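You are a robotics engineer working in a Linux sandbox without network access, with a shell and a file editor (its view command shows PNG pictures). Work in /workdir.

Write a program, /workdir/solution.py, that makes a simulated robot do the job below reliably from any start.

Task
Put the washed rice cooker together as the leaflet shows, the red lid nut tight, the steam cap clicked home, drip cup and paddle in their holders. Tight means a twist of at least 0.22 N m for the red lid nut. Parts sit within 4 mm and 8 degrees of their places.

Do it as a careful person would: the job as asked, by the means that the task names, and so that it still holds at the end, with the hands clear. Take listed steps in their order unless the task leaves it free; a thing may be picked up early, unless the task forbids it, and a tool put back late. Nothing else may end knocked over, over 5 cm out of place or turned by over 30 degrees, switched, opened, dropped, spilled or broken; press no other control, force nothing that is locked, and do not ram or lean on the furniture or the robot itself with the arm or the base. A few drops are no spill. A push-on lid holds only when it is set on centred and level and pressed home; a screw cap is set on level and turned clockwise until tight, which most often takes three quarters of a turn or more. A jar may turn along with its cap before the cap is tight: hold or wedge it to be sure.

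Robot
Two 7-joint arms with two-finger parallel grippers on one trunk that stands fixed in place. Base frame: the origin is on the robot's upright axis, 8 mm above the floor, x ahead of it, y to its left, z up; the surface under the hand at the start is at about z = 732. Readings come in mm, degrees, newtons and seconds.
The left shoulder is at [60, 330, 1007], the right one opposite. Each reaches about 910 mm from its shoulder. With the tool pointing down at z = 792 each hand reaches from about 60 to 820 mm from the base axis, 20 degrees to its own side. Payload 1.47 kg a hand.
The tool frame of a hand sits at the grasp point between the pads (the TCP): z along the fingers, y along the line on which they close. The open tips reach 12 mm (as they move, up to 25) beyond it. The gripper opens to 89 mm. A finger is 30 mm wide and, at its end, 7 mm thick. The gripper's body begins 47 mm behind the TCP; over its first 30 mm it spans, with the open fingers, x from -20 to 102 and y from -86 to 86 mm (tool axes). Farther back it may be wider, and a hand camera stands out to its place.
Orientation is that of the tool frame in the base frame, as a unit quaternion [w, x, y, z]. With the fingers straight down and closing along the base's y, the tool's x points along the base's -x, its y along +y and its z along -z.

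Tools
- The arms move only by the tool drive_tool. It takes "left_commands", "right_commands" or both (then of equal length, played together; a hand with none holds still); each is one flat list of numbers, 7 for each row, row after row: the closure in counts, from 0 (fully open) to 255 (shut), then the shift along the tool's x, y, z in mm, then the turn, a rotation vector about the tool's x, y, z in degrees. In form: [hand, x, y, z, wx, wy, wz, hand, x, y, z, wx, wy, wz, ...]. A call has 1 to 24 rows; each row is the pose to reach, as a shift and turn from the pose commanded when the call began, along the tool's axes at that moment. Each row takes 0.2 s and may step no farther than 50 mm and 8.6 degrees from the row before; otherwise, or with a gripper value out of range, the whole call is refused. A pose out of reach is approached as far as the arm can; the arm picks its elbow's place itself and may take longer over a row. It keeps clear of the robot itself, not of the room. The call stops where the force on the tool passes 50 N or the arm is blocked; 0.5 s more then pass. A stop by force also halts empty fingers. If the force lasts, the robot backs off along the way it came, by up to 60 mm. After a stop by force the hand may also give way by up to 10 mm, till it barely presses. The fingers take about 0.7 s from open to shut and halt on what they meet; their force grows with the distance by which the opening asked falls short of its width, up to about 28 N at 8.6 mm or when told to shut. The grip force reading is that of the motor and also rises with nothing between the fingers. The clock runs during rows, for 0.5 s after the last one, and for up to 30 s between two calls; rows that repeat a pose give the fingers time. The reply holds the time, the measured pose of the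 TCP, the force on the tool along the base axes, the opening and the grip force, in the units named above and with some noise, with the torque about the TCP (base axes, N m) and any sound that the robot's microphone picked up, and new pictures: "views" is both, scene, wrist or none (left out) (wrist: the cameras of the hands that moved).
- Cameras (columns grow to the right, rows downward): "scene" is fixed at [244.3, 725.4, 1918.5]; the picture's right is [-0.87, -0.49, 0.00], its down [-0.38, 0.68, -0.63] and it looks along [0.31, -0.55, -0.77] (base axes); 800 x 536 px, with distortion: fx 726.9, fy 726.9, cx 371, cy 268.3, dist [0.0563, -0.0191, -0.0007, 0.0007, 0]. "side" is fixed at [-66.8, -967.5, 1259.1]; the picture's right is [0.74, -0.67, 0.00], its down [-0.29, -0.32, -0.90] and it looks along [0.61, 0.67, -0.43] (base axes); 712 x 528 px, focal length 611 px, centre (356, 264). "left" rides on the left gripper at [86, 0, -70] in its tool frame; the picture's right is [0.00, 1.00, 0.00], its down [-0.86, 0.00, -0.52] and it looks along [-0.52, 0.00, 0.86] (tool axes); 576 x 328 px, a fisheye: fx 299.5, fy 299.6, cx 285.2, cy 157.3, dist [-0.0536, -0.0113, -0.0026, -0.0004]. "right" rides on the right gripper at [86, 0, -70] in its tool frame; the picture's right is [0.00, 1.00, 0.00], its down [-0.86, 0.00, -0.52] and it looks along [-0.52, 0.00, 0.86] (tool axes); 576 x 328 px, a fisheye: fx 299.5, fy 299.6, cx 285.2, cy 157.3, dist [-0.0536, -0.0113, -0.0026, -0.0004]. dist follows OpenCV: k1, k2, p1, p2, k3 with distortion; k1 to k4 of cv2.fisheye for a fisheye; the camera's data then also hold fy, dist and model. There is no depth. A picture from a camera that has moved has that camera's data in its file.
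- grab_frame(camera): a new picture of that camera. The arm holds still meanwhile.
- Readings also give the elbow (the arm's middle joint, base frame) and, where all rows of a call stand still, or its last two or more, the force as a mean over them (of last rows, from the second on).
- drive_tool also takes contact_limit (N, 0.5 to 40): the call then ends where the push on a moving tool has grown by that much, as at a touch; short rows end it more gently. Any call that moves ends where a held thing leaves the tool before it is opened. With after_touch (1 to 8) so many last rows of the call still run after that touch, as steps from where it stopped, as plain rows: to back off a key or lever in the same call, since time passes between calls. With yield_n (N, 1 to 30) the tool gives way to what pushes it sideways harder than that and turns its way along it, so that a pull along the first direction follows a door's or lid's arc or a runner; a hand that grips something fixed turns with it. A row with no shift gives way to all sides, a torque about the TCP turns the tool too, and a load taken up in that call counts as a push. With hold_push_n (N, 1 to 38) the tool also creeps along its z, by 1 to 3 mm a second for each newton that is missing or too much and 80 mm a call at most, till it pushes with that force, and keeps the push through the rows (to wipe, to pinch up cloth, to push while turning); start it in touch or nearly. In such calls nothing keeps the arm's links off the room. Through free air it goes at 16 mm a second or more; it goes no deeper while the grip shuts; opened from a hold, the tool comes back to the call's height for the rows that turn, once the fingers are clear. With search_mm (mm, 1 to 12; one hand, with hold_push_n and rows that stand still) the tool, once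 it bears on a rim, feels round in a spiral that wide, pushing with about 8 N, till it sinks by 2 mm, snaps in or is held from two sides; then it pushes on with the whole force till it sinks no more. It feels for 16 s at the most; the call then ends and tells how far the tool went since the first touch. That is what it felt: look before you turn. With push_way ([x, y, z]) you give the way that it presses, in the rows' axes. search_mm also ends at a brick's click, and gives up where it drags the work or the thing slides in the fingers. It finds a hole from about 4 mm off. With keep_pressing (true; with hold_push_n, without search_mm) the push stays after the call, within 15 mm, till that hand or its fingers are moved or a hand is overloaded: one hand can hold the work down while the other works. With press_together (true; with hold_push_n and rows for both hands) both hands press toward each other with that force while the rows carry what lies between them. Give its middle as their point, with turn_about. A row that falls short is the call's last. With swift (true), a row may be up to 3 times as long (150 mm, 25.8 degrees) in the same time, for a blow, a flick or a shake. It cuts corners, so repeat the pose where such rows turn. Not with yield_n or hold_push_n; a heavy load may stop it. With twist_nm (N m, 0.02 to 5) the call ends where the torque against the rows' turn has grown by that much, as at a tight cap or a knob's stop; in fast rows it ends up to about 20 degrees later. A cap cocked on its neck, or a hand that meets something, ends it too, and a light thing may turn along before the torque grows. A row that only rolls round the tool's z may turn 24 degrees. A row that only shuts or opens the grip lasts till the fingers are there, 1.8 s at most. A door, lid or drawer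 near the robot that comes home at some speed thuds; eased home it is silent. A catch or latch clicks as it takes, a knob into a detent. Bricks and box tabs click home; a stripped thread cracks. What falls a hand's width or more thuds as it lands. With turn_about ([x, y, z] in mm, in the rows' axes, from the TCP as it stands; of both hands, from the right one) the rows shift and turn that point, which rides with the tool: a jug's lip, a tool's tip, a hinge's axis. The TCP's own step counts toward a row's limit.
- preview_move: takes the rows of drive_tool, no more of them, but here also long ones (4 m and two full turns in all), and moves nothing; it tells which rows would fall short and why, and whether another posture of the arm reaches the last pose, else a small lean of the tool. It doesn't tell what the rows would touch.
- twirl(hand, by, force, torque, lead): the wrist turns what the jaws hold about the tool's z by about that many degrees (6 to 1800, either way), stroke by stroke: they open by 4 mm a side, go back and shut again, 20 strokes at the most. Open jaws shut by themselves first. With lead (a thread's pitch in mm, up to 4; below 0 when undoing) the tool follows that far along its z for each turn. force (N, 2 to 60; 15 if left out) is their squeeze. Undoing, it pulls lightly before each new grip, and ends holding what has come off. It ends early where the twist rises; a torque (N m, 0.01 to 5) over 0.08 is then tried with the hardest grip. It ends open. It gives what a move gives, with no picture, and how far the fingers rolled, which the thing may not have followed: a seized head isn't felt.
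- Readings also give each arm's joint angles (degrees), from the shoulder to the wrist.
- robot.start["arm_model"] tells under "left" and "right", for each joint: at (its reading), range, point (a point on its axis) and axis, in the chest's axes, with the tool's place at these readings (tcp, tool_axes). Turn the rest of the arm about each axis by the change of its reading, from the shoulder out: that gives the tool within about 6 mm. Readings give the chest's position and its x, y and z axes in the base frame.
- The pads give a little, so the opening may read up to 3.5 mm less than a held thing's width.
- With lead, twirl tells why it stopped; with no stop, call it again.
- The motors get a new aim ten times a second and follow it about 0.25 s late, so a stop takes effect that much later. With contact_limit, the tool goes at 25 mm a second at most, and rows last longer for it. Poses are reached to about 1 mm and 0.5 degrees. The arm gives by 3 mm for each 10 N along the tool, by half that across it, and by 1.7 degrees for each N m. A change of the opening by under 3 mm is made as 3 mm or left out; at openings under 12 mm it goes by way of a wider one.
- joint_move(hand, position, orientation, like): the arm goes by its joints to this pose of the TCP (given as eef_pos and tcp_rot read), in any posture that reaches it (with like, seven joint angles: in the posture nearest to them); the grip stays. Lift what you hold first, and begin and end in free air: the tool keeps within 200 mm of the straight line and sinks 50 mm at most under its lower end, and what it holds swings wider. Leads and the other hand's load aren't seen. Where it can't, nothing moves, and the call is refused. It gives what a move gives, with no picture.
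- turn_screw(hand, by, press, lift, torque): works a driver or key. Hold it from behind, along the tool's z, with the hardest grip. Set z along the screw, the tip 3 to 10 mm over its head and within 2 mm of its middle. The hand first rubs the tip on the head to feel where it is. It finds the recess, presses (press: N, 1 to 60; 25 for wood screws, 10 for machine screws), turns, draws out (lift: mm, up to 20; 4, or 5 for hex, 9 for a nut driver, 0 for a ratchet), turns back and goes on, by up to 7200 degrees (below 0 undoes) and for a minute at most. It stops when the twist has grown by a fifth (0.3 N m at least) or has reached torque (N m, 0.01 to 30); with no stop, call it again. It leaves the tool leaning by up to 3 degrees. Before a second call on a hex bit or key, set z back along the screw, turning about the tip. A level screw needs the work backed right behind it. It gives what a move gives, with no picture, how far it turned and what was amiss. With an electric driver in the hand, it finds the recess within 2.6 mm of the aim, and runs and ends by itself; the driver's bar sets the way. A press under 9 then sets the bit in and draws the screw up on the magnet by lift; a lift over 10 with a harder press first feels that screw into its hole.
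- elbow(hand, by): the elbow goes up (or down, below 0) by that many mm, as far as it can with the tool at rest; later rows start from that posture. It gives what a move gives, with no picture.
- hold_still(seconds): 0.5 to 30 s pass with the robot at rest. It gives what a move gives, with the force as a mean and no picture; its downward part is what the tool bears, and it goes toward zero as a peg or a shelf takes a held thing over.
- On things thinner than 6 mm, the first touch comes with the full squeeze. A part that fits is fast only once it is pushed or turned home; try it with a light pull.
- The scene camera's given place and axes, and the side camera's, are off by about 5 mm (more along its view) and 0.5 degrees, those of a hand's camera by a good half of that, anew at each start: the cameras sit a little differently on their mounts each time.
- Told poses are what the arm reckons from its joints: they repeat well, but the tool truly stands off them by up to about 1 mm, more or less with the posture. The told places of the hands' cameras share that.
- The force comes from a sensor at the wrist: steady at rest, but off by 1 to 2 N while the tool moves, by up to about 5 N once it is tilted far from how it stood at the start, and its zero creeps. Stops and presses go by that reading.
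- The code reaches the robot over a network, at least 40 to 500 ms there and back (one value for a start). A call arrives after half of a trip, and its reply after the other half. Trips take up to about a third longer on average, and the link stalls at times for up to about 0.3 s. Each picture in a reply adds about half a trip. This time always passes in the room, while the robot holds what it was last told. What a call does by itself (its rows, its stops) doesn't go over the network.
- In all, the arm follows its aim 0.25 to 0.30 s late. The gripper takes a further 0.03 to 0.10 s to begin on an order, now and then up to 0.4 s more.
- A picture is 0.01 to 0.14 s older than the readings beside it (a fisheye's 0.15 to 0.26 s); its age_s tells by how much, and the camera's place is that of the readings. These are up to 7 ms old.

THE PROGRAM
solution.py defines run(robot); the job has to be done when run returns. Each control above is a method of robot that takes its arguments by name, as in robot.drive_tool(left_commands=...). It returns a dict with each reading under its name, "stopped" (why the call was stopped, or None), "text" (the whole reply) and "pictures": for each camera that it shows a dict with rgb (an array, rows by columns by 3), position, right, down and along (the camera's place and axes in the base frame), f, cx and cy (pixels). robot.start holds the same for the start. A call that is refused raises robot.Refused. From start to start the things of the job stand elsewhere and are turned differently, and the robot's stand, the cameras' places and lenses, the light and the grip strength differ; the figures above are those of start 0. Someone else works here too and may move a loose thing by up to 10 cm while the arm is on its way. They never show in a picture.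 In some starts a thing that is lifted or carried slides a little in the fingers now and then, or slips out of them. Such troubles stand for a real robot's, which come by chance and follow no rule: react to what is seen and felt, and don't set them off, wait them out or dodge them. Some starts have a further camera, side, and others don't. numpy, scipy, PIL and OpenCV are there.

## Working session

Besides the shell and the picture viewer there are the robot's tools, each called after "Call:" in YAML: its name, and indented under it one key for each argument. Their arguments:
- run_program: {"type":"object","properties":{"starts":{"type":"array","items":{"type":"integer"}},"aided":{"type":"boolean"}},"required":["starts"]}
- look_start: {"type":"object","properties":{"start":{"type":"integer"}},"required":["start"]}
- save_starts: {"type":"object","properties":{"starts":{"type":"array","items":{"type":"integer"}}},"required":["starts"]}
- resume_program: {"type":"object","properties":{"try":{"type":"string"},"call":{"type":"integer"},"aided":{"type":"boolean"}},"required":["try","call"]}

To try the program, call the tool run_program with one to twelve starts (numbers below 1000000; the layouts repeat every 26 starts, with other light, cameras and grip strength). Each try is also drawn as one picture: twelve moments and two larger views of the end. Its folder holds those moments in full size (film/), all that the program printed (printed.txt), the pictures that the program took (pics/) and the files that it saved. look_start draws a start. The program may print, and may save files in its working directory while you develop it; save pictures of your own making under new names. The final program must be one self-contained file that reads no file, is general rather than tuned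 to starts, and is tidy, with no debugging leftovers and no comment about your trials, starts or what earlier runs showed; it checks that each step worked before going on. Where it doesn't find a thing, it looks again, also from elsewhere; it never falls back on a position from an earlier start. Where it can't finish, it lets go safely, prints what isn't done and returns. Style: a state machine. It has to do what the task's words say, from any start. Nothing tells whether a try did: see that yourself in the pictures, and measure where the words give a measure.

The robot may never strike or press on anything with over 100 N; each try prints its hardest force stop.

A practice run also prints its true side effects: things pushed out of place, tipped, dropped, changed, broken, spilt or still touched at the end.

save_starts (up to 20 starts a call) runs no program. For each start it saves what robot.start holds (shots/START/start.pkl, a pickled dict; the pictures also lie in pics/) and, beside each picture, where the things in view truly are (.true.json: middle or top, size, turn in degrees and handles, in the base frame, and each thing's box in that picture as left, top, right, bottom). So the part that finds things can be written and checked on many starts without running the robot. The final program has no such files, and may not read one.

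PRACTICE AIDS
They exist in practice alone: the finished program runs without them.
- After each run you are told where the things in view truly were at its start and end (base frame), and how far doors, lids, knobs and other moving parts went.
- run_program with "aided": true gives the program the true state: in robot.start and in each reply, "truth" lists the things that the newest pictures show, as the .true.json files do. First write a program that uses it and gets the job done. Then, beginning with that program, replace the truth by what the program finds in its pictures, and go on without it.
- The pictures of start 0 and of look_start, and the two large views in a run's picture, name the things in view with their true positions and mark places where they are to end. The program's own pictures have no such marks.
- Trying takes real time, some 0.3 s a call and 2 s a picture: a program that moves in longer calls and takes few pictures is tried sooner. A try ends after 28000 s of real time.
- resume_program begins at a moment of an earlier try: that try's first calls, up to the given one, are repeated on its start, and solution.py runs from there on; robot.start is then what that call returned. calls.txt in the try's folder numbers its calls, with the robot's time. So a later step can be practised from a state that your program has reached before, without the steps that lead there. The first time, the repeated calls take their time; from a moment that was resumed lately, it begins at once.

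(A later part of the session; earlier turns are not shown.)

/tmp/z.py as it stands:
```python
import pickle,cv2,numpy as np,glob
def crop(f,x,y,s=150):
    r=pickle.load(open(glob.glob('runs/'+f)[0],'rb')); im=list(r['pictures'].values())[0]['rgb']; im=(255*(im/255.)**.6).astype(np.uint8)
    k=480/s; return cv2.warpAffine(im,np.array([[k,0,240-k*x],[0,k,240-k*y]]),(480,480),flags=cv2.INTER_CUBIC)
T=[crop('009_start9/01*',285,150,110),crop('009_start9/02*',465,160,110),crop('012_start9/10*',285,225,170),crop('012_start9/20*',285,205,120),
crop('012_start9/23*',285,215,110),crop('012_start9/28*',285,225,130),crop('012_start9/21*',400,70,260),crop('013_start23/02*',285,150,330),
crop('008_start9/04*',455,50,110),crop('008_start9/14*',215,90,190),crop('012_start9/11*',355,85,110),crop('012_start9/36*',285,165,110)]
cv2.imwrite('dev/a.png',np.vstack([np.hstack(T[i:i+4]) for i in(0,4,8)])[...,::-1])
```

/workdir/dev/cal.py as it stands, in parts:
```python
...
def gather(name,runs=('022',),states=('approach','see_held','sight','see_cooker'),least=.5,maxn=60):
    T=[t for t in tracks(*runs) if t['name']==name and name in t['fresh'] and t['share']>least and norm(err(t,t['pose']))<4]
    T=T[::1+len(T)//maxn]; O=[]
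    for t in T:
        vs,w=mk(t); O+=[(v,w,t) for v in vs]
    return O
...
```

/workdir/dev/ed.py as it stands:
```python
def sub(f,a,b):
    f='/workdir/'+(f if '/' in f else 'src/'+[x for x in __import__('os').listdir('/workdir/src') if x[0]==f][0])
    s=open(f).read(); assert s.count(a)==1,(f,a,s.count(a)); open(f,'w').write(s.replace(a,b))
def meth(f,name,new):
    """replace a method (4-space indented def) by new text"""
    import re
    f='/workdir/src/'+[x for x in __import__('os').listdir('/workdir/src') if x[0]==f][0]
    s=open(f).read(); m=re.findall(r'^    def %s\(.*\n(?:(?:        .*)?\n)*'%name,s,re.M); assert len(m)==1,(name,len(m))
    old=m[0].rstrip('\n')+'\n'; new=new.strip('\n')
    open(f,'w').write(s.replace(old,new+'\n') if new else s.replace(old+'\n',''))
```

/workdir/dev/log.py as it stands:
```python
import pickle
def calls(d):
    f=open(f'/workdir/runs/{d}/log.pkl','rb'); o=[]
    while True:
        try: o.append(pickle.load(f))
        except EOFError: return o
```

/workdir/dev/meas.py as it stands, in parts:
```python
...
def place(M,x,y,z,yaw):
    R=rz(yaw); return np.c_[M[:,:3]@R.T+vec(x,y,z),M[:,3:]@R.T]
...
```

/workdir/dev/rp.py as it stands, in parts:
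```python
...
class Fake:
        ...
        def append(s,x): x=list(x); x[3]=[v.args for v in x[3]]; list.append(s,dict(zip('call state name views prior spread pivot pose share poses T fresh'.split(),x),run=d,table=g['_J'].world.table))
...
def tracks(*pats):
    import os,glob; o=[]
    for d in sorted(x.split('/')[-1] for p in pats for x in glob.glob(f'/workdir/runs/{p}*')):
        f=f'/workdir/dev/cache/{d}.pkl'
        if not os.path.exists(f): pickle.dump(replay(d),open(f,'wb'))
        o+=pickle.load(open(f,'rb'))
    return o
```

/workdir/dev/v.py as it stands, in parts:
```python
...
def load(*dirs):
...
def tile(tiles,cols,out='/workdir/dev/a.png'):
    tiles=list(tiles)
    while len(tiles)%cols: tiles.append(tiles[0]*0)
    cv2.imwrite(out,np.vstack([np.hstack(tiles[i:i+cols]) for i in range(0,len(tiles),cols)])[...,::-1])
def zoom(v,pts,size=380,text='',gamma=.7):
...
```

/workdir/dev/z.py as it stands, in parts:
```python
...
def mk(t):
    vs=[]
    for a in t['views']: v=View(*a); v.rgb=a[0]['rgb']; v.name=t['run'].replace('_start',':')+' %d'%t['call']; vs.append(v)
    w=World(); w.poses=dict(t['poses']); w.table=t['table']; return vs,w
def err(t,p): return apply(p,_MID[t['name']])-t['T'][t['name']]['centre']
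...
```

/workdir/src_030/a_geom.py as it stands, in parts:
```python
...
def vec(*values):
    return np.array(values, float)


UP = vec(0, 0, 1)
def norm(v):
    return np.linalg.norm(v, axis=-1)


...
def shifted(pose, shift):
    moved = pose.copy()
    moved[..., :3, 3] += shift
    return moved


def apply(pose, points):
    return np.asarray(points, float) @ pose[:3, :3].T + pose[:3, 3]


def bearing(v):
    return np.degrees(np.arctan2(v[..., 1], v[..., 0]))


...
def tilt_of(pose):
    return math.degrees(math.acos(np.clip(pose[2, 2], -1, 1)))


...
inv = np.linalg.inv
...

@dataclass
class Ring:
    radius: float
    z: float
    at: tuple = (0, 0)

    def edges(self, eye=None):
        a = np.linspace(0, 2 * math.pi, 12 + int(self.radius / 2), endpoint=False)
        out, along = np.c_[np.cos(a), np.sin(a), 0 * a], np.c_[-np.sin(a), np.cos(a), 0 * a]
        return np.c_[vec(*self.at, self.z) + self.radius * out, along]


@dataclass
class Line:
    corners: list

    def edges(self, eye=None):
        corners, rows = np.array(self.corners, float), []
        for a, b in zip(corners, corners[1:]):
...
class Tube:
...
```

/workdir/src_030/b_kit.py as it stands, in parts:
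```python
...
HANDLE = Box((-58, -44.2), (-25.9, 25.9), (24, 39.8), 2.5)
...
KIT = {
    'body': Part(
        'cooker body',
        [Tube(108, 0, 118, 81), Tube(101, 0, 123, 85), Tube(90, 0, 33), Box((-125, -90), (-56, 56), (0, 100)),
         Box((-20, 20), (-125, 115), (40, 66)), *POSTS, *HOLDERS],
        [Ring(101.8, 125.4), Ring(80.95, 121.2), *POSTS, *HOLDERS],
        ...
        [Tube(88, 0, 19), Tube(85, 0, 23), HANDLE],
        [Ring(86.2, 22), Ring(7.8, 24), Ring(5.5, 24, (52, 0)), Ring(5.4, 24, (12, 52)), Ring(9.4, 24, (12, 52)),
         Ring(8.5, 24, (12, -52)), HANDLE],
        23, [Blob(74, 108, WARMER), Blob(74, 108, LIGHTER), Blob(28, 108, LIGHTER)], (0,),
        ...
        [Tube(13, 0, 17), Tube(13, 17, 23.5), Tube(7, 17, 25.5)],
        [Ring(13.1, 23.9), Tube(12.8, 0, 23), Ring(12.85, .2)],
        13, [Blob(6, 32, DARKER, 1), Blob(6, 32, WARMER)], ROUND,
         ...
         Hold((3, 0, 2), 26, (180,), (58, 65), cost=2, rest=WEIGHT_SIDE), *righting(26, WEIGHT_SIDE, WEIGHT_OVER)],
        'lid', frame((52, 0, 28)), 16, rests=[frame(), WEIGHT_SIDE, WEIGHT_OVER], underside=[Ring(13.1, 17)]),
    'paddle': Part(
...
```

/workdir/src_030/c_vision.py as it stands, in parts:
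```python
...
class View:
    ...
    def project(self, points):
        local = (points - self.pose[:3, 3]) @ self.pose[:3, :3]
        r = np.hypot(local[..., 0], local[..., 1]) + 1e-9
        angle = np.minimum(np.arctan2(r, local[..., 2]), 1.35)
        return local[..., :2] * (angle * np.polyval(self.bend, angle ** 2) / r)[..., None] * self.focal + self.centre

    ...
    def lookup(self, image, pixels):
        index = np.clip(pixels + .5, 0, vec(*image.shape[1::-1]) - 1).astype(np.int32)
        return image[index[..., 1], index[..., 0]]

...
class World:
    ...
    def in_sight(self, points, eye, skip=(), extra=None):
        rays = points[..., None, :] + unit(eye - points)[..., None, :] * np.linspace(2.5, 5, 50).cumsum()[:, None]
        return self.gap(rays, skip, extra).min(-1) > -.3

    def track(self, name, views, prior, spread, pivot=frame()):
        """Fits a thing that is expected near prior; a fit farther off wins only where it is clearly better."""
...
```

```bash
cd /workdir/dev; cat rp.py z.py v.py pics.py ft.py crops.py | head -150; ls ../runs | tr '\n' ' '; df -h /workdir | tail -1
```

```text
"""offline replay of a run with its own solution.py; gives the tracks made"""
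import sys,io,contextlib,pickle,numpy as np,cv2
sys.path.insert(0,'/workdir/dev')
from log import calls
class Refused(Exception): pass
class Fake:
    Refused=Refused
    def __init__(s,C): s.C=C; s.i=0; s.start=C[0][2]
    def __getattr__(s,k):
        def f(**kw):
            s.i+=1; kk,_,r=s.C[s.i]
            if kk!=k: raise RuntimeError('diverged at %d'%s.i)
            if isinstance(r,str): raise Refused(r)
            return r
        return f
def replay(d):
    import types; m=types.ModuleType('sol'); sys.modules['sol']=m; g=m.__dict__
    exec(open(f'/workdir/runs/{d}/solution.py').read(),g); g['_KEEP']=True
    V=g['View']; oi=V.__init__
    def init(s,picture,hand,opening,mount): oi(s,picture,hand,opening,mount); s.args=(picture,hand,opening,mount)
    V.__init__=init
    class L(list):
        def append(s,x): x=list(x); x[3]=[v.args for v in x[3]]; list.append(s,dict(zip('call state name views prior spread pivot pose share poses T fresh'.split(),x),run=d,table=g['_J'].world.table))
    g['_LOG']=L(); out=io.StringIO()
    with contextlib.redirect_stdout(out): g['run'](Fake(calls(d)),False)
    if 'diverged' in out.getvalue(): print(d,'diverged')
    return list(g['_LOG'])
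def tracks(*pats):
    import os,glob; o=[]
    for d in sorted(x.split('/')[-1] for p in pats for x in glob.glob(f'/workdir/runs/{p}*')):
        f=f'/workdir/dev/cache/{d}.pkl'
        if not os.path.exists(f): pickle.dump(replay(d),open(f,'wb'))
        o+=pickle.load(open(f,'rb'))
    return o
"""python z.py runs state name [prior|pose|true|none]: zoomed tracks"""
from v import *
from rp import tracks
_MID={'body':(-8.5,2.5,74.5),'plate':(9.5,0,26.5),'pot':(0,0,56),'insert':(0,0,31),'gasket':(0,0,7),'lid':(0,0,20),'nut':(0,0,12),'cap':(0,0,13),'pin':(0,0,15),'weight':(0,0,13),'paddle':(0,0,82.5),'cup':(0,0,24),'block':(0,0,21)}
def mk(t):
    vs=[]
    for a in t['views']: v=View(*a); v.rgb=a[0]['rgb']; v.name=t['run'].replace('_start',':')+' %d'%t['call']; vs.append(v)
    w=World(); w.poses=dict(t['poses']); w.table=t['table']; return vs,w
def err(t,p): return apply(p,_MID[t['name']])-t['T'][t['name']]['centre']
if __name__=='__main__':
    tiles=[]
    for t in tracks(*sys.argv[1].split(',')):
        if t['state'] in sys.argv[2] and t['name'] in sys.argv[3]:
            vs,w=mk(t); v=vs[0]; n=t['name']; p=t['prior']; sh=t['share']
            if sys.argv[4]=='pose': p,sh=w.track(n,vs,p,t['spread'],t['pivot'])
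            if sys.argv[4]=='true': p=shifted(p,-err(t,p))
            tiles.append(zoom(v,apply(p,w.edges(n,p,[v])[0][:,:3]),380,'%.2f'%sh))
    tile(tiles[:12],min(4,len(tiles)))
import sys,time,pickle,glob,os; sys.path.insert(0,'/workdir/dev')
exec(''.join(open('/workdir/src/'+f).read() for f in('a_geom.py','b_kit.py','d_arm.py','c_vision.py')))
from lay import things,NAMES
np.set_printoptions(precision=2,suppress=True,linewidth=200)
SHORT={v:k for k,v in NAMES.items()}
OFF={'body':(8.5,-2.5,0),'plate':(-9.5,0,0)}
def tpose(n,t): return frame((*t['centre'][:2],t['foot_top_z'][0]),(0,0,t['yaw']+90))@frame(OFF.get(n,(0,0,0)))
def hand_of(r,side):
    w,x,y,z=r[side+'_tcp_rot']; return frame(r[side+'_eef_pos'],Rotation.from_quat([x,y,z,w]).as_rotvec(degrees=True))
def raw(f):
    r=pickle.load(open(f,'rb')); side=list(r['pictures'])[0]
    if 'hand' not in r: r['hand']=hand_of(r,side); r['width']=r[side+'_width']
    r['side']=side; r['pic']=r['pictures'][side]; r['name']=f.split('/')[-2][1:3]+'_'+f.split('start')[-1].replace('/',':')[:-4]; return r
def load(*dirs):
    R=[raw(f) for d in dirs for f in sorted(glob.glob(f'/workdir/runs/{d}/*.pkl'))]; M={}; V=[]
    for side in('left','right'):
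        P=[(r['pic'],r['hand']) for r in R if r['side']==side and r['width']>88.5]
        if P: M[side],sh=camera_mount(P[::max(1,len(P)//8)])
    for r in R:
        v=View(r['pic'],r['hand'],r['width'],M[r['side']]); v.rgb=r['pic']['rgb']; v.name=r['name']; v.r=r
        v.T={SHORT[t['name']]:t for t in r.get('truth',[]) if t['name'] in SHORT}; v.P={n:tpose(n,t) for n,t in v.T.items()}; V.append(v)
    return V
def tile(tiles,cols,out='/workdir/dev/a.png'):
    tiles=list(tiles)
    while len(tiles)%cols: tiles.append(tiles[0]*0)
    cv2.imwrite(out,np.vstack([np.hstack(tiles[i:i+cols]) for i in range(0,len(tiles),cols)])[...,::-1])
def zoom(v,pts,size=380,text='',gamma=.7):
    uv=v.project(pts); ok=v.lookup(v.clear,uv)>0; u=uv[ok] if ok.any() else uv
    lo,hi=u.min(0),u.max(0);c=(lo+hi)/2;k=size/((hi-lo).max()+24)
    A=np.array([[k,0,size/2-k*c[0]],[0,k,size/2-k*c[1]]])
    im=cv2.warpAffine((255*(v.rgb/255.)**gamma).astype(np.uint8),A,(size,size),flags=cv2.INTER_CUBIC)
    for p in u@A[:,:2].T+A[:,2]:
        if abs(p).max()<5000: cv2.circle(im,(int(p[0]*16),int(p[1]*16)),18,(255,255,0),-1,cv2.LINE_AA,4)
    cv2.putText(im,getattr(v,'name','')+' '+text,(3,14),0,.45,(255,0,255)); return im
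"""python pics.py run:call ... : the wrist pictures at or after these calls"""
from v import *
from log import calls
tiles=[]; Cs={}
for a in sys.argv[1:]:
    d,c=a.split(':'); d=d.replace('_','_start'); C=Cs.get(d) or calls(d); Cs={d:C}
    C=[x for x in C if not isinstance(x[2],str)]
    i=next(i for i in range(int(c),len(C)) if C[i][0]=='grab_frame'); im=list(C[i][2]['pictures'].values())[0]['rgb']
    im=cv2.resize((255*(im/255.)**.8).astype(np.uint8),(576,328)); cv2.putText(im,'%s %d'%(d,i),(3,14),0,.5,(255,0,255)); tiles.append(im)
tile(tiles,min(3,len(tiles)) if len(tiles)!=4 else 2)
"""fallen-part finder on logged searches: python ft.py run ..."""
from v import *
from crops import views_of
import re
MID={'body':(-8.5,2.5,74.5),'plate':(9.5,0,26.5),'pot':(0,0,56),'insert':(0,0,31),'gasket':(0,0,7),'lid':(0,0,20),'nut':(0,0,12),'cap':(0,0,13),'pin':(0,0,15),'weight':(0,0,13),'paddle':(0,0,82.5),'cup':(0,0,24),'block':(0,0,21)}
def cases(d):
    f=f'cache/ft_{d}.pkl'; txt=open(f'/workdir/runs/{d}/printed.txt').read()
    S=re.findall(r"== (\w+) \['(\w+)'\] call (\d+)",txt); spans=[(n,int(c),int(S[i+1][2]) if i+1<len(S) else 10**6) for i,(k,n,c) in enumerate(S) if k=='search']
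    from log import calls
    T={SHORT[t['name']]:t for t in calls(d)[0][2]['truth'] if t['name'] in SHORT}; V=views_of(d); seen=set()
    for v in V: T.update(v.T); v.A=dict(T)
    for n,a,b in spans:
        vs=[v for v in V if a<int(v.name)<=b]
        for i in range(0,len(vs),3):
            g=vs[i:i+3]; T=g[-1].A; key=(n,tuple(T[n]['centre']),tuple((g[0].pose[:3,3]/20).round()))
            if key in seen or len(g)<2: continue
            seen.add(key); w=World(); w.table=T['body']['foot_top_z'][0]
            for m,t in T.items():
                if t['tilt']<10 and m!=n: w.poses[m]=frame((*t['centre'][:2],t['foot_top_z'][0]),(0,0,t['yaw']+90))@frame(-vec(*MID[m])*(1,1,0))
                elif m!=n: w.poses[m]=frame(t['centre'])@frame(-vec(*MID[m]))
            if 'block' not in w.poses:
                t=V[0].A['paddle']; w.poses['block']=frame((*t['centre'][:2],t['foot_top_z'][0]),(0,0,t['yaw']+90))@inv(KIT['paddle'].on_block)
            ax=g[0].pose; around=ax[:3,3]+ax[:3,2]*(w.table+20-ax[2,3])/ax[2,2]
            yield n,g,w,around,T[n]
if __name__=='__main__':
    tiles=[]; only=[a for a in sys.argv[1:] if a in KIT]
    for d in sys.argv[1:]:
        if d in KIT: continue
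        for n,g,w,around,t in cases(d.replace('_','_start')):
            if only and n not in only: continue
            t0=time.time(); p,m=w.find_fallen(n,g,around,230); vis=sum(n in v.T and bool(v.lookup(v.clear,v.project(vec(*t['centre'])))) for v in g)
            e=None if p is None else apply(p,MID[n])-t['centre']
            print(d,g[0].name,n,'vis',vis,'dist %d'%norm(g[0].pose[:3,3]-t['centre']),'m %.2f'%m,e,p is not None and 'tilt %d/%d sh %.2f'%(tilt_of(p),t['tilt'],w.track(n,g,p,IN_PLACE,KIT[n].level(p))[1]),'%.1fs'%(time.time()-t0),flush=True)
            if p is not None and m>.45:
                tiles+=[zoom(v,apply(p,w.edges(n,p,[v])[0][:,:3] if len(w.edges(n,p,[v])[0]) else KIT[n].hull),170,'%.2f'%m) for v in (g*2)[:3]]
    if tiles: tile(tiles[:54],9)
"""python crops.py run name from to: zoomed crops round the true place of a part"""
from v import *
from log import calls
def views_of(d,a=0,b=10**6):
    C=[x for x in calls(d) if not isinstance(x[2],str)]; out=[]; P={'left':[],'right':[]}; M={}
    for i,(k,kw,r) in enumerate(C):
        if k=='grab_frame' and kw['camera'] in P:
            s=kw['camera']; h=C[i-1][2]
            if len(P[s])<4:
                P[s].append((r['pictures'][s],hand_of(h,s)))
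                if len(P[s])==4: M[s]=camera_mount(P[s])[0]
            elif a<=i<=b:
                v=View(r['pictures'][s],hand_of(h,s),h[s+'_width'],M[s]); v.rgb=r['pictures'][s]['rgb']; v.name=str(i); v.T={SHORT[t['name']]:t for t in r.get('truth',[]) if t['name'] in SHORT}; out.append(v)
    return out
if __name__=='__main__':
    tiles=[]
    for a in sys.argv[1:]:
        d,n,f,t=a.split(':'); V=[v for v in views_of(d.replace('_','_start'),int(f),int(t)) if n in v.T]
003_start0 004_start0 006_start0 006_start5 007_start0 008_start3 008_start9 009_start9 010_start9 011_start9 012_start9 013_start11 013_start23 013_start7 014_start14 014_start27 016_start100 016_start101 016_start102 016_start103 016_start104 016_start106 016_start108 016_start110 016_start114 016_start116 016_start118 016_start119 017_start19 017_start23 018_start23 019_start23 020_start19 020_start2 020_start23 020_start9 021_start23 022_start0 022_start1 022_start10 022_start11 022_start12 022_start3 022_start4 022_start5 022_start6 022_start7 022_start8 022_start9 023_start13 023_start14 024_start11 025_start11 026_start11 027_start11 028_start11 029_start10 030_start39 030_start40 030_start41 030_start42 030_start43 030_start44 030_start45 030_start46 030_start47 030_start48 /dev/vda        252G  6.4G   75G   8% /
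```

```bash
cd /workdir/dev; cat > z2.py <<'E'
from z import *
want=[a.split(':') for a in sys.argv[1:]]; tiles=[]
for d,c,n in want:
    for t in tracks(d.replace('_','_start')):
        if t['name']==n and abs(t['call']-int(c))<=1:
            vs,w=mk(t); v=vs[0]; p=t['pose']
            tiles.append(zoom(v,apply(p,w.edges(n,p,[v])[0][:,:3]),420,'%.2f'%t['share'])); break
tile(tiles,min(3,len(tiles)))
E
time python z2.py 030_39:358:weight 030_39:361:lid 030_39:513:lid 030_43:368:weight 030_43:371:weight 030_43:590:weight
```

```text
real	2m22.435s
user	3m11.102s
sys	0m1.646s
```

View /workdir/dev/a.png

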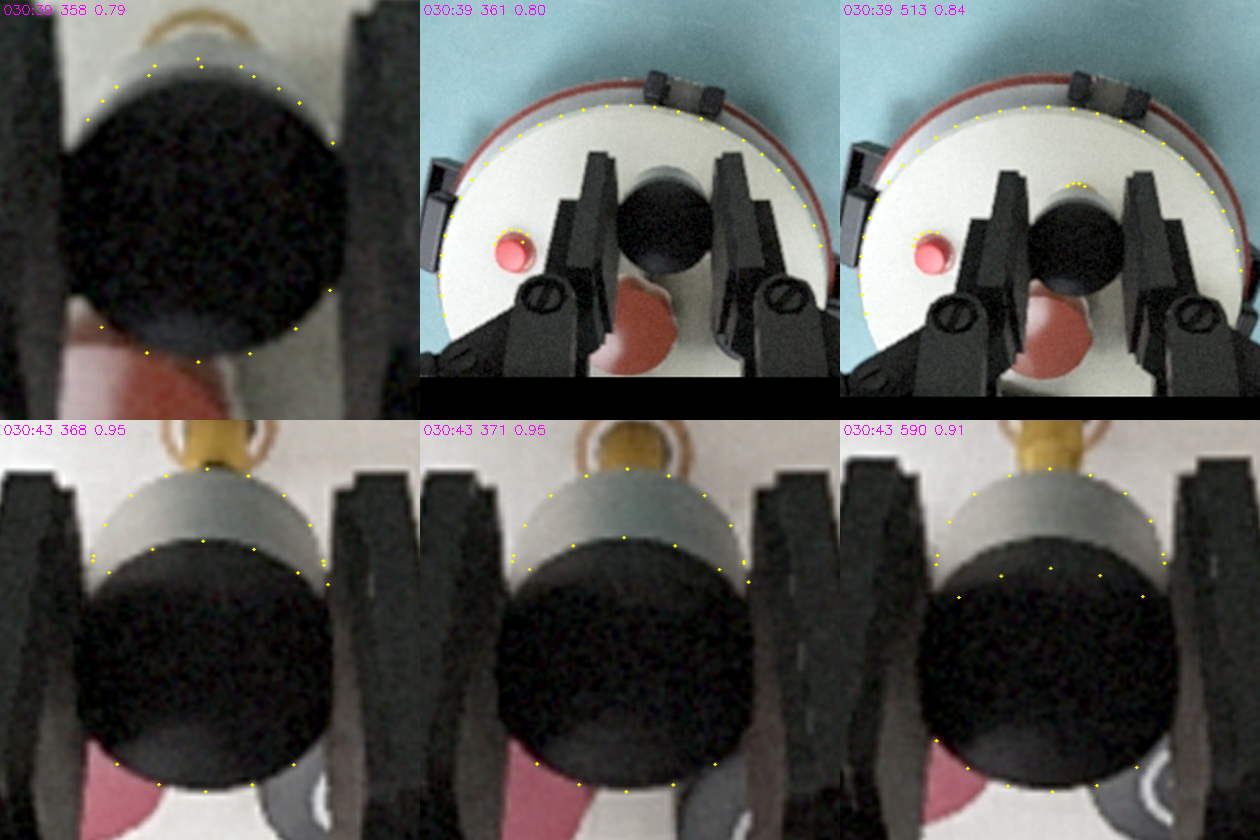

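```bash
cd /workdir/dev; cat cal.py; cat h9.py; ls -la cache | head -40
```

```text
"""joint calibration of a part's marks on logged tracks"""
from z import *
def gather(name,runs=('022',),states=('approach','see_held','sight','see_cooker'),least=.5,maxn=60):
    T=[t for t in tracks(*runs) if t['name']==name and name in t['fresh'] and t['share']>least and norm(err(t,t['pose']))<4]
    T=T[::1+len(T)//maxn]; O=[]
    for t in T:
        vs,w=mk(t); O+=[(v,w,t) for v in vs]
    return O
def calibrate(name,O,marks,p,sig,its=12,tilt=(1,1),show=12,size=300):
    p=np.array(p,float); m=len(p); P=[shifted(t['pose'],-err(t,t['pose'])) for v,w,t in O]; P0=[x.copy() for x in P]; M=frame(_MID[name]); p0=p.copy()
    for it in range(its):
        KIT[name].marks=marks(p); H=np.zeros((m,m)); g=np.zeros(m); rs=[]; sh=[]
        for k,(v,w,t) in enumerate(O):
            eye=apply(inv(P[k]),v.pose[:3,3]); E=lambda q:np.vstack([x.edges(eye) for x in marks(q)])
            e=E(p); ok=w.in_sight(apply(P[k],e[:,:3]),v.pose[:3,3],extra={name:P[k]})
            px,n=v.trace(P[k][None],e); px,n=px[0],n[0]; ok&=v.lookup(v.clear,px)>0
            if ok.sum()<8: continue
            off=v.snap(px,n,2 if it>3 else 3); sh.append((abs(off[ok])<1).mean()); ok&=np.isfinite(off); J=[]
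            for d in np.eye(m)*1e-4:
                e2=E(p+d); J.append(((v.project(apply(P[k],e2[:,:3]))-px)*n).sum(1)/1e-4 if len(e2)==len(e) else 0*px[:,0])
            for q in varied(P[k],np.eye(6)*.01,M): J.append(((v.project(apply(q,e[:,:3]))-px)*n).sum(1)/.01)
            J=np.array(J).T[ok]; o=off[ok]; W=1/(1+(o/(1.5 if it<5 else .8))**2)**2/.25
            aw=inv(P0[k]@M)@P[k]@M; free=t['state']=='see_held' or t['T'][name]['tilt']>0; S=1/np.array([.7,.7,.6,*(tilt if free else (.1,.1)),1])**2
            Hh=J.T@(J*W[:,None]); gg=J.T@(W*o); Hh[m:,m:]+=np.diag(S); gg[m:]-=S*np.r_[aw[:3,3],turn_of(aw)]
            K=inv(Hh[m:,m:]); H+=Hh[:m,:m]-Hh[:m,m:]@K@Hh[m:,:m]; g+=gg[:m]-Hh[:m,m:]@K@gg[m:]
            P[k]=varied(P[k],[K@gg[m:]],M)[0]; rs+=list(o)
        H+=np.diag(1/np.array(sig)**2); g-=(p-p0)/np.array(sig)**2
        if it>1: p=p+np.linalg.solve(H,g)
        if it%4==3 or it==1: print(p.round(2).tolist(),'res',np.median(np.abs(rs)).round(2),'share',np.percentile(sh,(10,50)).round(2))
    print('sd',np.sqrt(np.diag(inv(H))),len(O))
    I=np.linspace(0,len(O)-1,show).astype(int)
    if show: tile([zoom(O[k][0],apply(P[k],O[k][1].edges(name,P[k],[O[k][0]])[0][:,:3]),size,O[k][2]['state'][:5]) for k in I],4)
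    return p
from z import _MID
"""re-track logged tracks with the present model: error statistics"""
from z import *
import collections
S=collections.defaultdict(list)
for d in sys.argv[1:]:
  for r in sorted(glob.glob('/workdir/runs/%s*'%d)):
    seen=collections.Counter()
    for t in tracks(r.split('/')[-1]+'$'*0):
        n=t['name']; key=(n,t['state']); seen[key]+=1
        if t['run']!=r.split('/')[-1] or seen[key]>(6 if n=='body' else 2) or n not in t['fresh'] or norm(err(t,t['prior']))>5: continue
        vs,w=mk(t); p,sh=w.track(n,vs,t['prior'],t['spread'],t['pivot']); e=err(t,p); o=err(t,t['pose'])
        S[key].append([sh,t['share'],norm(e[:2]),norm(o[:2]),e[2],o[2]])
for k in sorted(S):
    a=np.array(S[k]); print('%-7s %-10s n%2d share p10 %.2f/%.2f med %.2f/%.2f  xy rms %.1f/%.1f max %.1f/%.1f z %.1f/%.1f'%(*k,len(a),*np.percentile(a[:,:2],10,axis=0),*np.median(a[:,:2],0),*np.sqrt((a[:,2:4]**2).mean(0)),*a[:,2:4].max(0),*a[:,4:].mean(0)))
total 690220
drwxr-xr-x 2 agent agent      4096 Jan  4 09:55 .
drwxr-xr-x 3 agent agent      4096 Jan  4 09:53 ..
-rw-r--r-- 1 agent agent  20550432 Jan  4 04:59 020_start19.pkl
-rw-r--r-- 1 agent agent  22848857 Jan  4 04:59 020_start2.pkl
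-rw-r--r-- 1 agent agent  21135805 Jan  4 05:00 020_start23.pkl
-rw-r--r-- 1 agent agent         5 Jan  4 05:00 020_start9.pkl
-rw-r--r-- 1 agent agent  21712467 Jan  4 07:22 022_start0.pkl
-rw-r--r-- 1 agent agent  43410883 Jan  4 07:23 022_start1.pkl
-rw-r--r-- 1 agent agent  21711287 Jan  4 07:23 022_start10.pkl
-rw-r--r-- 1 agent agent  21713464 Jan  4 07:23 022_start11.pkl
-rw-r--r-- 1 agent agent   3426691 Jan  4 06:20 022_start12.pkl
-rw-r--r-- 1 agent agent  18851456 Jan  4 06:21 022_start3.pkl
-rw-r--r-- 1 agent agent  16556015 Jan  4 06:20 022_start4.pkl
-rw-r--r-- 1 agent agent  23998885 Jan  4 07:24 022_start5.pkl
-rw-r--r-- 1 agent agent  29715956 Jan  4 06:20 022_start6.pkl
-rw-r--r-- 1 agent agent  23427064 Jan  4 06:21 022_start7.pkl
-rw-r--r-- 1 agent agent  25710503 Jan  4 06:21 022_start8.pkl
-rw-r--r-- 1 agent agent         5 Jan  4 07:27 022_start9.pkl
-rw-r--r-- 1 agent agent  27940615 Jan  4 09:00 026_start11.pkl
-rw-r--r-- 1 agent agent  11416021 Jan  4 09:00 029_start10.pkl
-rw-r--r-- 1 agent agent  42228722 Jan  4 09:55 030_start39.pkl
-rw-r--r-- 1 agent agent  35958936 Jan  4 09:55 030_start43.pkl
-rw-r--r-- 1 agent agent 274415547 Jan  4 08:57 cupviews.pkl
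```

```bash
cd /workdir/dev; (for s in 40 41 42 44 45 46 48; do python -c "
from rp import *
tracks('030_start$s')"; done > /dev/null 2>&1 &) ; cat > l1.py <<'E'
from cal import *
O=gather('lid',('022',),maxn=90); rows=[]
for v,w,t in O:
    p=t['pose']; p=shifted(p,-err(t,p)*.6); a=np.radians(np.arange(0,360,4)); out=np.c_[np.cos(a),np.sin(a),0*a]; pts=out*86.2+22*UP
    eye=apply(inv(p),v.pose[:3,3]); d=eye-pts; e=np.arctan2(d[:,2],-(d*out).sum(1)); n=out*np.sin(e)[:,None]+UP*np.cos(e)[:,None]
    ok=w.in_sight(apply(p,pts),v.pose[:3,3],extra={'lid':p}); s=np.arange(-6,8.01,.1)
    px=v.project(apply(p,pts[:,None]+n[:,None]*s[:,None])); ok&=(v.lookup(v.clear,px)>0).all(1)&(norm(d)<230)
    prof=cv2.remap(v.light,px.astype(np.float32),None,cv2.INTER_CUBIC).clip(0)
    g=norm(np.gradient(prof,axis=1)); g/=prof[:,:20].mean((1,2))[:,None]+1e-3
    rows+=[(np.degrees(e[i]),g[i]) for i in np.flatnonzero(ok)]
E=np.array([r[0] for r in rows]); G=np.array([r[1] for r in rows]); print('s    ',s[::10])
for lo in range(20,140,10):
    m=(E>=lo)&(E<lo+10)
    if m.sum()>5: g=G[m].mean(0); print(lo+5,m.sum(),'peak %.1f'%s[g.argmax()],(g[::10]*1000).astype(int))
E
python l1.py
```

```text
s     [-6. -5. -4. -3. -2. -1. -0.  1.  2.  3.  4.  5.  6.  7.  8.]
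25 123 peak 0.1 [  4   6  22  37  26  45 107  46   6   3   5   6   4   3   5]
35 65 peak 0.2 [ 11  21  31  27  27  85 130  54  13   6   7  10  11   9   8]
45 130 peak -0.1 [ 8  6  3  2  5 27 81 29  5  3  2  2  2  2  4]
55 393 peak -0.0 [ 5  9  9  3  6 34 73 34  4  2  3  3  6  4  2]
65 396 peak -0.2 [  3   3   4  17 139  69 238  85  23   8  15  13  13  29  75]
75 499 peak 0.7 [ 2  2  3  2  4 20 48 56 21 10 10 10  9  6  5]
85 319 peak 1.7 [ 3  3  3  3  8 21 29 35 55 12  4  5  6  7  8]
95 85 peak 2.7 [ 5  4  4  3  5  9 22 13 22 35 20 13  8  7  8]
105 32 peak -0.3 [ 6  8  9  8  5 14 41  5  5  5 14 20 25 34 15]
115 6 peak -0.1 [ 6  7  9  5  8 10 64  7  5  5  5  5  6  4 36]
```

```bash
cd /workdir/dev; python - <<'E'
from ed import *
sub('a','''@dataclass
class Ring:
    radius: float
    z: float
    at: tuple = (0, 0)

    def edges(self, eye=None):
        a = np.linspace(0, 2 * math.pi, 12 + int(self.radius / 2), endpoint=False)
        out, along = np.c_[np.cos(a), np.sin(a), 0 * a], np.c_[-np.sin(a), np.cos(a), 0 * a]
        return np.c_[vec(*self.at, self.z) + self.radius * out, along]
''','''@dataclass
class Ring:
    """Where one of the rings (radius, z) below it stands out farther in the picture, that one takes its place."""
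    radius: float
    z: float
    at: tuple = (0, 0)
    below: tuple = ()

    def edges(self, eye=None):
        a = np.linspace(0, 2 * math.pi, 12 + int(self.radius / 2), endpoint=False)
        out, along = np.c_[np.cos(a), np.sin(a), 0 * a], np.c_[-np.sin(a), np.cos(a), 0 * a]
        points = vec(*self.at, self.z) + self.radius * out
        for radius, z in self.below if eye is not None else ():
            lower = vec(*self.at, z) + radius * out
            beyond = ((lower - points) * np.cross(along, eye - points)).sum(1) > 0
            points[beyond] = lower[beyond]
        return np.c_[points, along]
''')
sub('b','''        [Ring(86.2, 22), Ring(7.8, 24), Ring(5.5, 24, (52, 0)), Ring(5.4, 24, (12, 52)), Ring(9.4, 24, (12, 52)),
         Ring(8.5, 24, (12, -52)), HANDLE],''','''        [Ring(86.2, 22, below=((88, 18.5), (88, 0))), Ring(7.8, 24), Ring(5.5, 24, (52, 0)), Ring(5.4, 24, (12, 52)),
         Ring(9.4, 24, (12, 52)), Ring(8.5, 24, (12, -52)), HANDLE],''')
sub('b','[Ring(13.1, 23.9), Tube(12.8, 0, 23), Ring(12.85, .2)],','[Ring(13.1, 23.9, below=((12.85, .2),)), Tube(12.8, 0, 23), Ring(13, 17)],')
sub('b','underside=[Ring(13.1, 17)]','underside=[Ring(12.85, .2)]')
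E
cat > h10.py <<'E'
"""re-track one part with variants of marks"""
from z import *
import collections
def trial(n,variants,runs=('022','030'),perturb=0):
    S=collections.defaultdict(list); rng=np.random.default_rng(0)
    for d in runs:
      for r in sorted(glob.glob('/workdir/dev/cache/%s*'%d)):
        seen=collections.Counter()
        for t in pickle.load(open(r,'rb')):
            seen[t['name'],t['state']]+=1
            if t['name']!=n or n not in t['fresh'] or norm(err(t,t['prior']))>5 or seen[n,t['state']]>12 or abs(tilt_of(t['prior'])-t['T'][n]['tilt'])>3: continue
            vs,w=mk(t); row=[]
            for m in variants:
                KIT[n].marks=m
                p,sh=w.track(n,vs,t['prior'],t['spread'],t['pivot']); e=err(t,p)
                if 'body' in t['fresh'] and t['state']=='sight': e=e-(apply(t['poses']['body'],(-8.5,2.5,74.5))-t['T']['body']['centre'])*.5
                per=360/len(KIT[n].turns); yaw=((bearing(p[:3,0])-t['T'][n]['yaw']-90+per/2)%per-per/2)*(per>20)
                row.append([sh,norm(e[:2]),e[2],abs(yaw),abs(tilt_of(p)-t['T'][n]['tilt'])])
            S[t['state']].append(row)
    for k in sorted(S):
        A=np.array(S[k])
        for i in range(len(variants)):
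            a=A[:,i]; print('%-10s v%d n%3d share p10 %.2f med %.2f  xy rms %.2f max %.1f z %.1f+-%.1f yaw rms %.2f max %.1f tilt rms %.1f max %.1f'%(k,i,len(a),*np.percentile(a[:,0],(10,50)),np.sqrt((a[:,1]**2).mean()),a[:,1].max(),a[:,2].mean(),a[:,2].std(),np.sqrt((a[:,3]**2).mean()),a[:,3].max(),np.sqrt((a[:,4]**2).mean()),a[:,4].max()))
E
sleep 420; ls cache | grep 030
```

```text
030_start39.pkl
030_start40.pkl
030_start41.pkl
030_start42.pkl
030_start43.pkl
030_start44.pkl
030_start45.pkl
```

```bash
cd /workdir/dev; python - <<'E'
from h10 import *
W=KIT['weight'].marks
trial('weight',[[Ring(13.1, 23.9), Tube(12.8, 0, 23), Ring(12.85, .2)],W,W[:2]+[Ring(13,16)],W[:2]+[Ring(13,18)]])
L=KIT['lid'].marks
trial('lid',[[Ring(86.2,22)]+L[1:],L,[Ring(86.2,22,below=((88,18.5),))]+L[1:],L+[Ring(86.1,22)]])
E
```

```text
approach   v0 n 20 share p10 0.80 med 0.87  xy rms 1.07 max 2.5 z -0.1+-0.6 yaw rms 0.00 max 0.0 tilt rms 0.0 max 0.0
approach   v1 n 20 share p10 0.81 med 0.94  xy rms 1.07 max 2.5 z -0.1+-0.6 yaw rms 0.00 max 0.0 tilt rms 0.0 max 0.0
approach   v2 n 20 share p10 0.84 med 0.93  xy rms 1.07 max 2.5 z -0.1+-0.6 yaw rms 0.00 max 0.0 tilt rms 0.0 max 0.0
approach   v3 n 20 share p10 0.85 med 0.95  xy rms 1.08 max 2.5 z -0.1+-0.6 yaw rms 0.00 max 0.0 tilt rms 0.0 max 0.0
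see_cooker v0 n  8 share p10 0.75 med 0.84  xy rms 1.02 max 2.3 z -0.0+-0.3 yaw rms 0.00 max 0.0 tilt rms 0.0 max 0.0
see_cooker v1 n  8 share p10 0.81 med 0.85  xy rms 1.01 max 2.3 z -0.1+-0.3 yaw rms 0.00 max 0.0 tilt rms 0.0 max 0.0
see_cooker v2 n  8 share p10 0.81 med 0.85  xy rms 1.01 max 2.3 z -0.1+-0.2 yaw rms 0.00 max 0.0 tilt rms 0.0 max 0.0
see_cooker v3 n  8 share p10 0.81 med 0.85  xy rms 1.01 max 2.3 z -0.1+-0.3 yaw rms 0.00 max 0.0 tilt rms 0.0 max 0.0
see_held   v0 n 22 share p10 0.71 med 0.87  xy rms 1.28 max 3.2 z 0.5+-1.4 yaw rms 0.00 max 0.0 tilt rms 2.6 max 8.0
see_held   v1 n 22 share p10 0.79 med 0.91  xy rms 1.05 max 2.7 z -0.4+-0.8 yaw rms 0.00 max 0.0 tilt rms 0.9 max 2.5
see_held   v2 n 22 share p10 0.76 med 0.92  xy rms 1.12 max 2.7 z -0.7+-0.7 yaw rms 0.00 max 0.0 tilt rms 0.7 max 1.3
see_held   v3 n 22 share p10 0.75 med 0.92  xy rms 1.07 max 2.7 z -0.1+-0.9 yaw rms 0.00 max 0.0 tilt rms 1.1 max 2.1
sight      v0 n  7 share p10 0.74 med 0.80  xy rms 0.81 max 1.7 z -0.3+-0.5 yaw rms 0.00 max 0.0 tilt rms 0.0 max 0.0
sight      v1 n  7 share p10 0.75 med 0.89  xy rms 0.93 max 1.7 z -0.4+-0.4 yaw rms 0.00 max 0.0 tilt rms 0.0 max 0.0
sight      v2 n  7 share p10 0.80 med 0.86  xy rms 0.86 max 1.7 z -0.4+-0.4 yaw rms 0.00 max 0.0 tilt rms 0.0 max 0.0
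sight      v3 n  7 share p10 0.72 med 0.89  xy rms 1.09 max 2.1 z -0.4+-0.5 yaw rms 0.00 max 0.0 tilt rms 0.0 max 0.0
approach   v0 n 22 share p10 0.83 med 0.97  xy rms 1.24 max 3.5 z 0.1+-0.6 yaw rms 0.33 max 0.7 tilt rms 0.0 max 0.0
approach   v1 n 22 share p10 0.87 med 0.95  xy rms 1.17 max 3.3 z 0.2+-0.7 yaw rms 0.34 max 0.7 tilt rms 0.0 max 0.0
approach   v2 n 22 share p10 0.87 med 0.96  xy rms 1.18 max 3.3 z 0.1+-0.7 yaw rms 0.35 max 0.7 tilt rms 0.0 max 0.0
approach   v3 n 22 share p10 0.82 med 0.94  xy rms 1.21 max 3.4 z 0.1+-0.7 yaw rms 0.33 max 0.7 tilt rms 0.0 max 0.0
see_cooker v0 n 72 share p10 0.68 med 0.90  xy rms 1.32 max 3.1 z 0.2+-0.4 yaw rms 0.52 max 2.1 tilt rms 0.0 max 0.0
see_cooker v1 n 72 share p10 0.75 med 0.92  xy rms 0.95 max 2.2 z 0.0+-0.3 yaw rms 0.40 max 1.3 tilt rms 0.0 max 0.0
see_cooker v2 n 72 share p10 0.75 med 0.91  xy rms 0.95 max 2.2 z 0.0+-0.3 yaw rms 0.40 max 1.3 tilt rms 0.0 max 0.0
see_cooker v3 n 72 share p10 0.73 med 0.88  xy rms 0.93 max 1.9 z 0.2+-0.4 yaw rms 0.37 max 1.1 tilt rms 0.0 max 0.0
see_held   v0 n 16 share p10 0.90 med 0.91  xy rms 0.94 max 2.4 z 0.1+-0.4 yaw rms 0.34 max 0.7 tilt rms 0.3 max 0.5
see_held   v1 n 16 share p10 0.89 med 0.91  xy rms 0.86 max 2.3 z 0.2+-0.4 yaw rms 0.36 max 0.7 tilt rms 0.3 max 0.6
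see_held   v2 n 16 share p10 0.88 med 0.89  xy rms 0.88 max 2.3 z 0.2+-0.4 yaw rms 0.35 max 0.7 tilt rms 0.3 max 0.5
see_held   v3 n 16 share p10 0.86 med 0.88  xy rms 0.87 max 2.3 z 0.2+-0.4 yaw rms 0.35 max 0.7 tilt rms 0.3 max 0.6
sight      v0 n 74 share p10 0.81 med 0.91  xy rms 1.19 max 3.0 z 0.4+-0.7 yaw rms 0.62 max 2.5 tilt rms 0.0 max 0.0
sight      v1 n 74 share p10 0.84 med 0.92  xy rms 0.87 max 1.4 z 0.2+-0.7 yaw rms 0.41 max 1.4 tilt rms 0.0 max 0.0
sight      v2 n 74 share p10 0.78 med 0.91  xy rms 0.93 max 2.4 z 0.2+-0.7 yaw rms 0.42 max 1.4 tilt rms 0.0 max 0.0
sight      v3 n 74 share p10 0.74 med 0.85  xy rms 0.88 max 1.5 z 0.3+-0.6 yaw rms 0.37 max 1.3 tilt rms 0.0 max 0.0
```

```bash
cd /workdir/dev; python - <<'E'
from ed import *
sub('b','Ring(13, 17)]','Ring(13, 16.5)]')
from h10 import *
import dataclasses as dc
for n,b in dict(cap=((19.2,12),),nut=((20,20),(20,6)),pin=((7.1,20),),gasket=((87.5,8),),plate=((86.7,6),)).items():
    M=KIT[n].marks; print(n); R=dc.replace(M[0],below=b)
    trial(n,[M,[R]+M[1:]],('030',))
E
```

```text
cap
approach   v0 n  8 share p10 0.97 med 0.99  xy rms 1.02 max 1.5 z 0.4+-0.6 yaw rms 0.00 max 0.0 tilt rms 0.0 max 0.0
approach   v1 n  8 share p10 0.98 med 1.00  xy rms 1.03 max 1.5 z 0.4+-0.6 yaw rms 0.00 max 0.0 tilt rms 0.0 max 0.0
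see_held   v0 n  9 share p10 0.93 med 0.96  xy rms 1.01 max 1.4 z 0.1+-0.9 yaw rms 0.00 max 0.0 tilt rms 0.7 max 1.2
see_held   v1 n  9 share p10 0.97 med 0.97  xy rms 1.05 max 1.4 z -0.2+-0.7 yaw rms 0.00 max 0.0 tilt rms 0.8 max 1.0
sight      v0 n  8 share p10 0.97 med 0.99  xy rms 0.70 max 1.0 z 0.7+-0.4 yaw rms 0.00 max 0.0 tilt rms 0.0 max 0.0
sight      v1 n  8 share p10 0.96 med 0.99  xy rms 0.72 max 1.0 z 0.6+-0.5 yaw rms 0.00 max 0.0 tilt rms 0.0 max 0.0
nut
approach   v0 n 12 share p10 0.84 med 0.90  xy rms 1.07 max 2.0 z 0.3+-0.6 yaw rms 0.00 max 0.0 tilt rms 0.0 max 0.0
approach   v1 n 12 share p10 0.72 med 0.81  xy rms 1.20 max 1.9 z 0.2+-0.6 yaw rms 0.00 max 0.0 tilt rms 0.0 max 0.0
see_held   v0 n  9 share p10 0.81 med 0.93  xy rms 1.04 max 1.9 z 0.1+-0.4 yaw rms 0.00 max 0.0 tilt rms 0.6 max 1.0
see_held   v1 n  9 share p10 0.69 med 0.76  xy rms 1.10 max 1.8 z -0.0+-0.6 yaw rms 0.00 max 0.0 tilt rms 0.6 max 0.9
sight      v0 n 18 share p10 0.67 med 0.76  xy rms 0.75 max 1.3 z 0.2+-0.5 yaw rms 0.00 max 0.0 tilt rms 0.0 max 0.0
sight      v1 n 18 share p10 0.69 med 0.79  xy rms 0.80 max 1.3 z 0.1+-0.4 yaw rms 0.00 max 0.0 tilt rms 0.0 max 0.0
pin
approach   v0 n 11 share p10 0.73 med 0.87  xy rms 1.36 max 2.0 z -0.1+-0.6 yaw rms 0.00 max 0.0 tilt rms 0.0 max 0.0
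approach   v1 n 11 share p10 0.83 med 1.00  xy rms 1.33 max 2.1 z -0.1+-0.6 yaw rms 0.00 max 0.0 tilt rms 0.0 max 0.0
see_held   v0 n  9 share p10 0.70 med 0.78  xy rms 1.12 max 1.5 z 0.5+-0.7 yaw rms 0.00 max 0.0 tilt rms 0.6 max 0.8
see_held   v1 n  9 share p10 0.79 med 0.88  xy rms 1.10 max 1.5 z 0.4+-0.9 yaw rms 0.00 max 0.0 tilt rms 0.6 max 0.9
sight      v0 n  9 share p10 0.60 med 0.73  xy rms 1.24 max 2.0 z 0.3+-0.4 yaw rms 0.00 max 0.0 tilt rms 0.0 max 0.0
sight      v1 n  9 share p10 0.72 med 0.80  xy rms 1.01 max 2.0 z 0.3+-0.5 yaw rms 0.00 max 0.0 tilt rms 0.0 max 0.0
gasket
approach   v0 n  9 share p10 0.93 med 0.95  xy rms 1.11 max 1.8 z 0.2+-0.6 yaw rms 0.00 max 0.0 tilt rms 0.0 max 0.0
approach   v1 n  9 share p10 0.90 med 0.94  xy rms 1.07 max 1.8 z 0.2+-0.5 yaw rms 0.00 max 0.0 tilt rms 0.0 max 0.0
see_held   v0 n  9 share p10 0.80 med 0.84  xy rms 1.16 max 1.7 z 0.2+-0.4 yaw rms 0.00 max 0.0 tilt rms 0.5 max 1.1
see_held   v1 n  9 share p10 0.85 med 0.88  xy rms 0.99 max 1.8 z 0.1+-0.4 yaw rms 0.00 max 0.0 tilt rms 0.5 max 1.0
sight      v0 n 21 share p10 0.00 med 0.00  xy rms 0.77 max 1.6 z 0.3+-0.7 yaw rms 0.00 max 0.0 tilt rms 0.0 max 0.0
sight      v1 n 21 share p10 0.00 med 0.00  xy rms 0.78 max 1.6 z 0.3+-0.7 yaw rms 0.00 max 0.0 tilt rms 0.0 max 0.0
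plate
approach   v0 n  9 share p10 0.93 med 0.94  xy rms 1.33 max 2.4 z -0.1+-0.2 yaw rms 0.22 max 0.5 tilt rms 0.0 max 0.0
approach   v1 n  9 share p10 0.93 med 0.94  xy rms 1.33 max 2.4 z -0.1+-0.2 yaw rms 0.22 max 0.5 tilt rms 0.0 max 0.0
see_held   v0 n  9 share p10 0.87 med 0.91  xy rms 1.10 max 1.9 z 0.1+-0.3 yaw rms 0.41 max 0.7 tilt rms 0.3 max 0.6
see_held   v1 n  9 share p10 0.87 med 0.91  xy rms 1.10 max 1.9 z 0.1+-0.3 yaw rms 0.41 max 0.7 tilt rms 0.3 max 0.6
sight      v0 n 19 share p10 0.30 med 0.50  xy rms 1.03 max 2.4 z -0.1+-0.1 yaw rms 0.53 max 0.8 tilt rms 0.3 max 1.0
sight      v1 n 19 share p10 0.30 med 0.50  xy rms 1.11 max 2.4 z -0.2+-0.1 yaw rms 0.53 max 0.8 tilt rms 0.3 max 1.0
```

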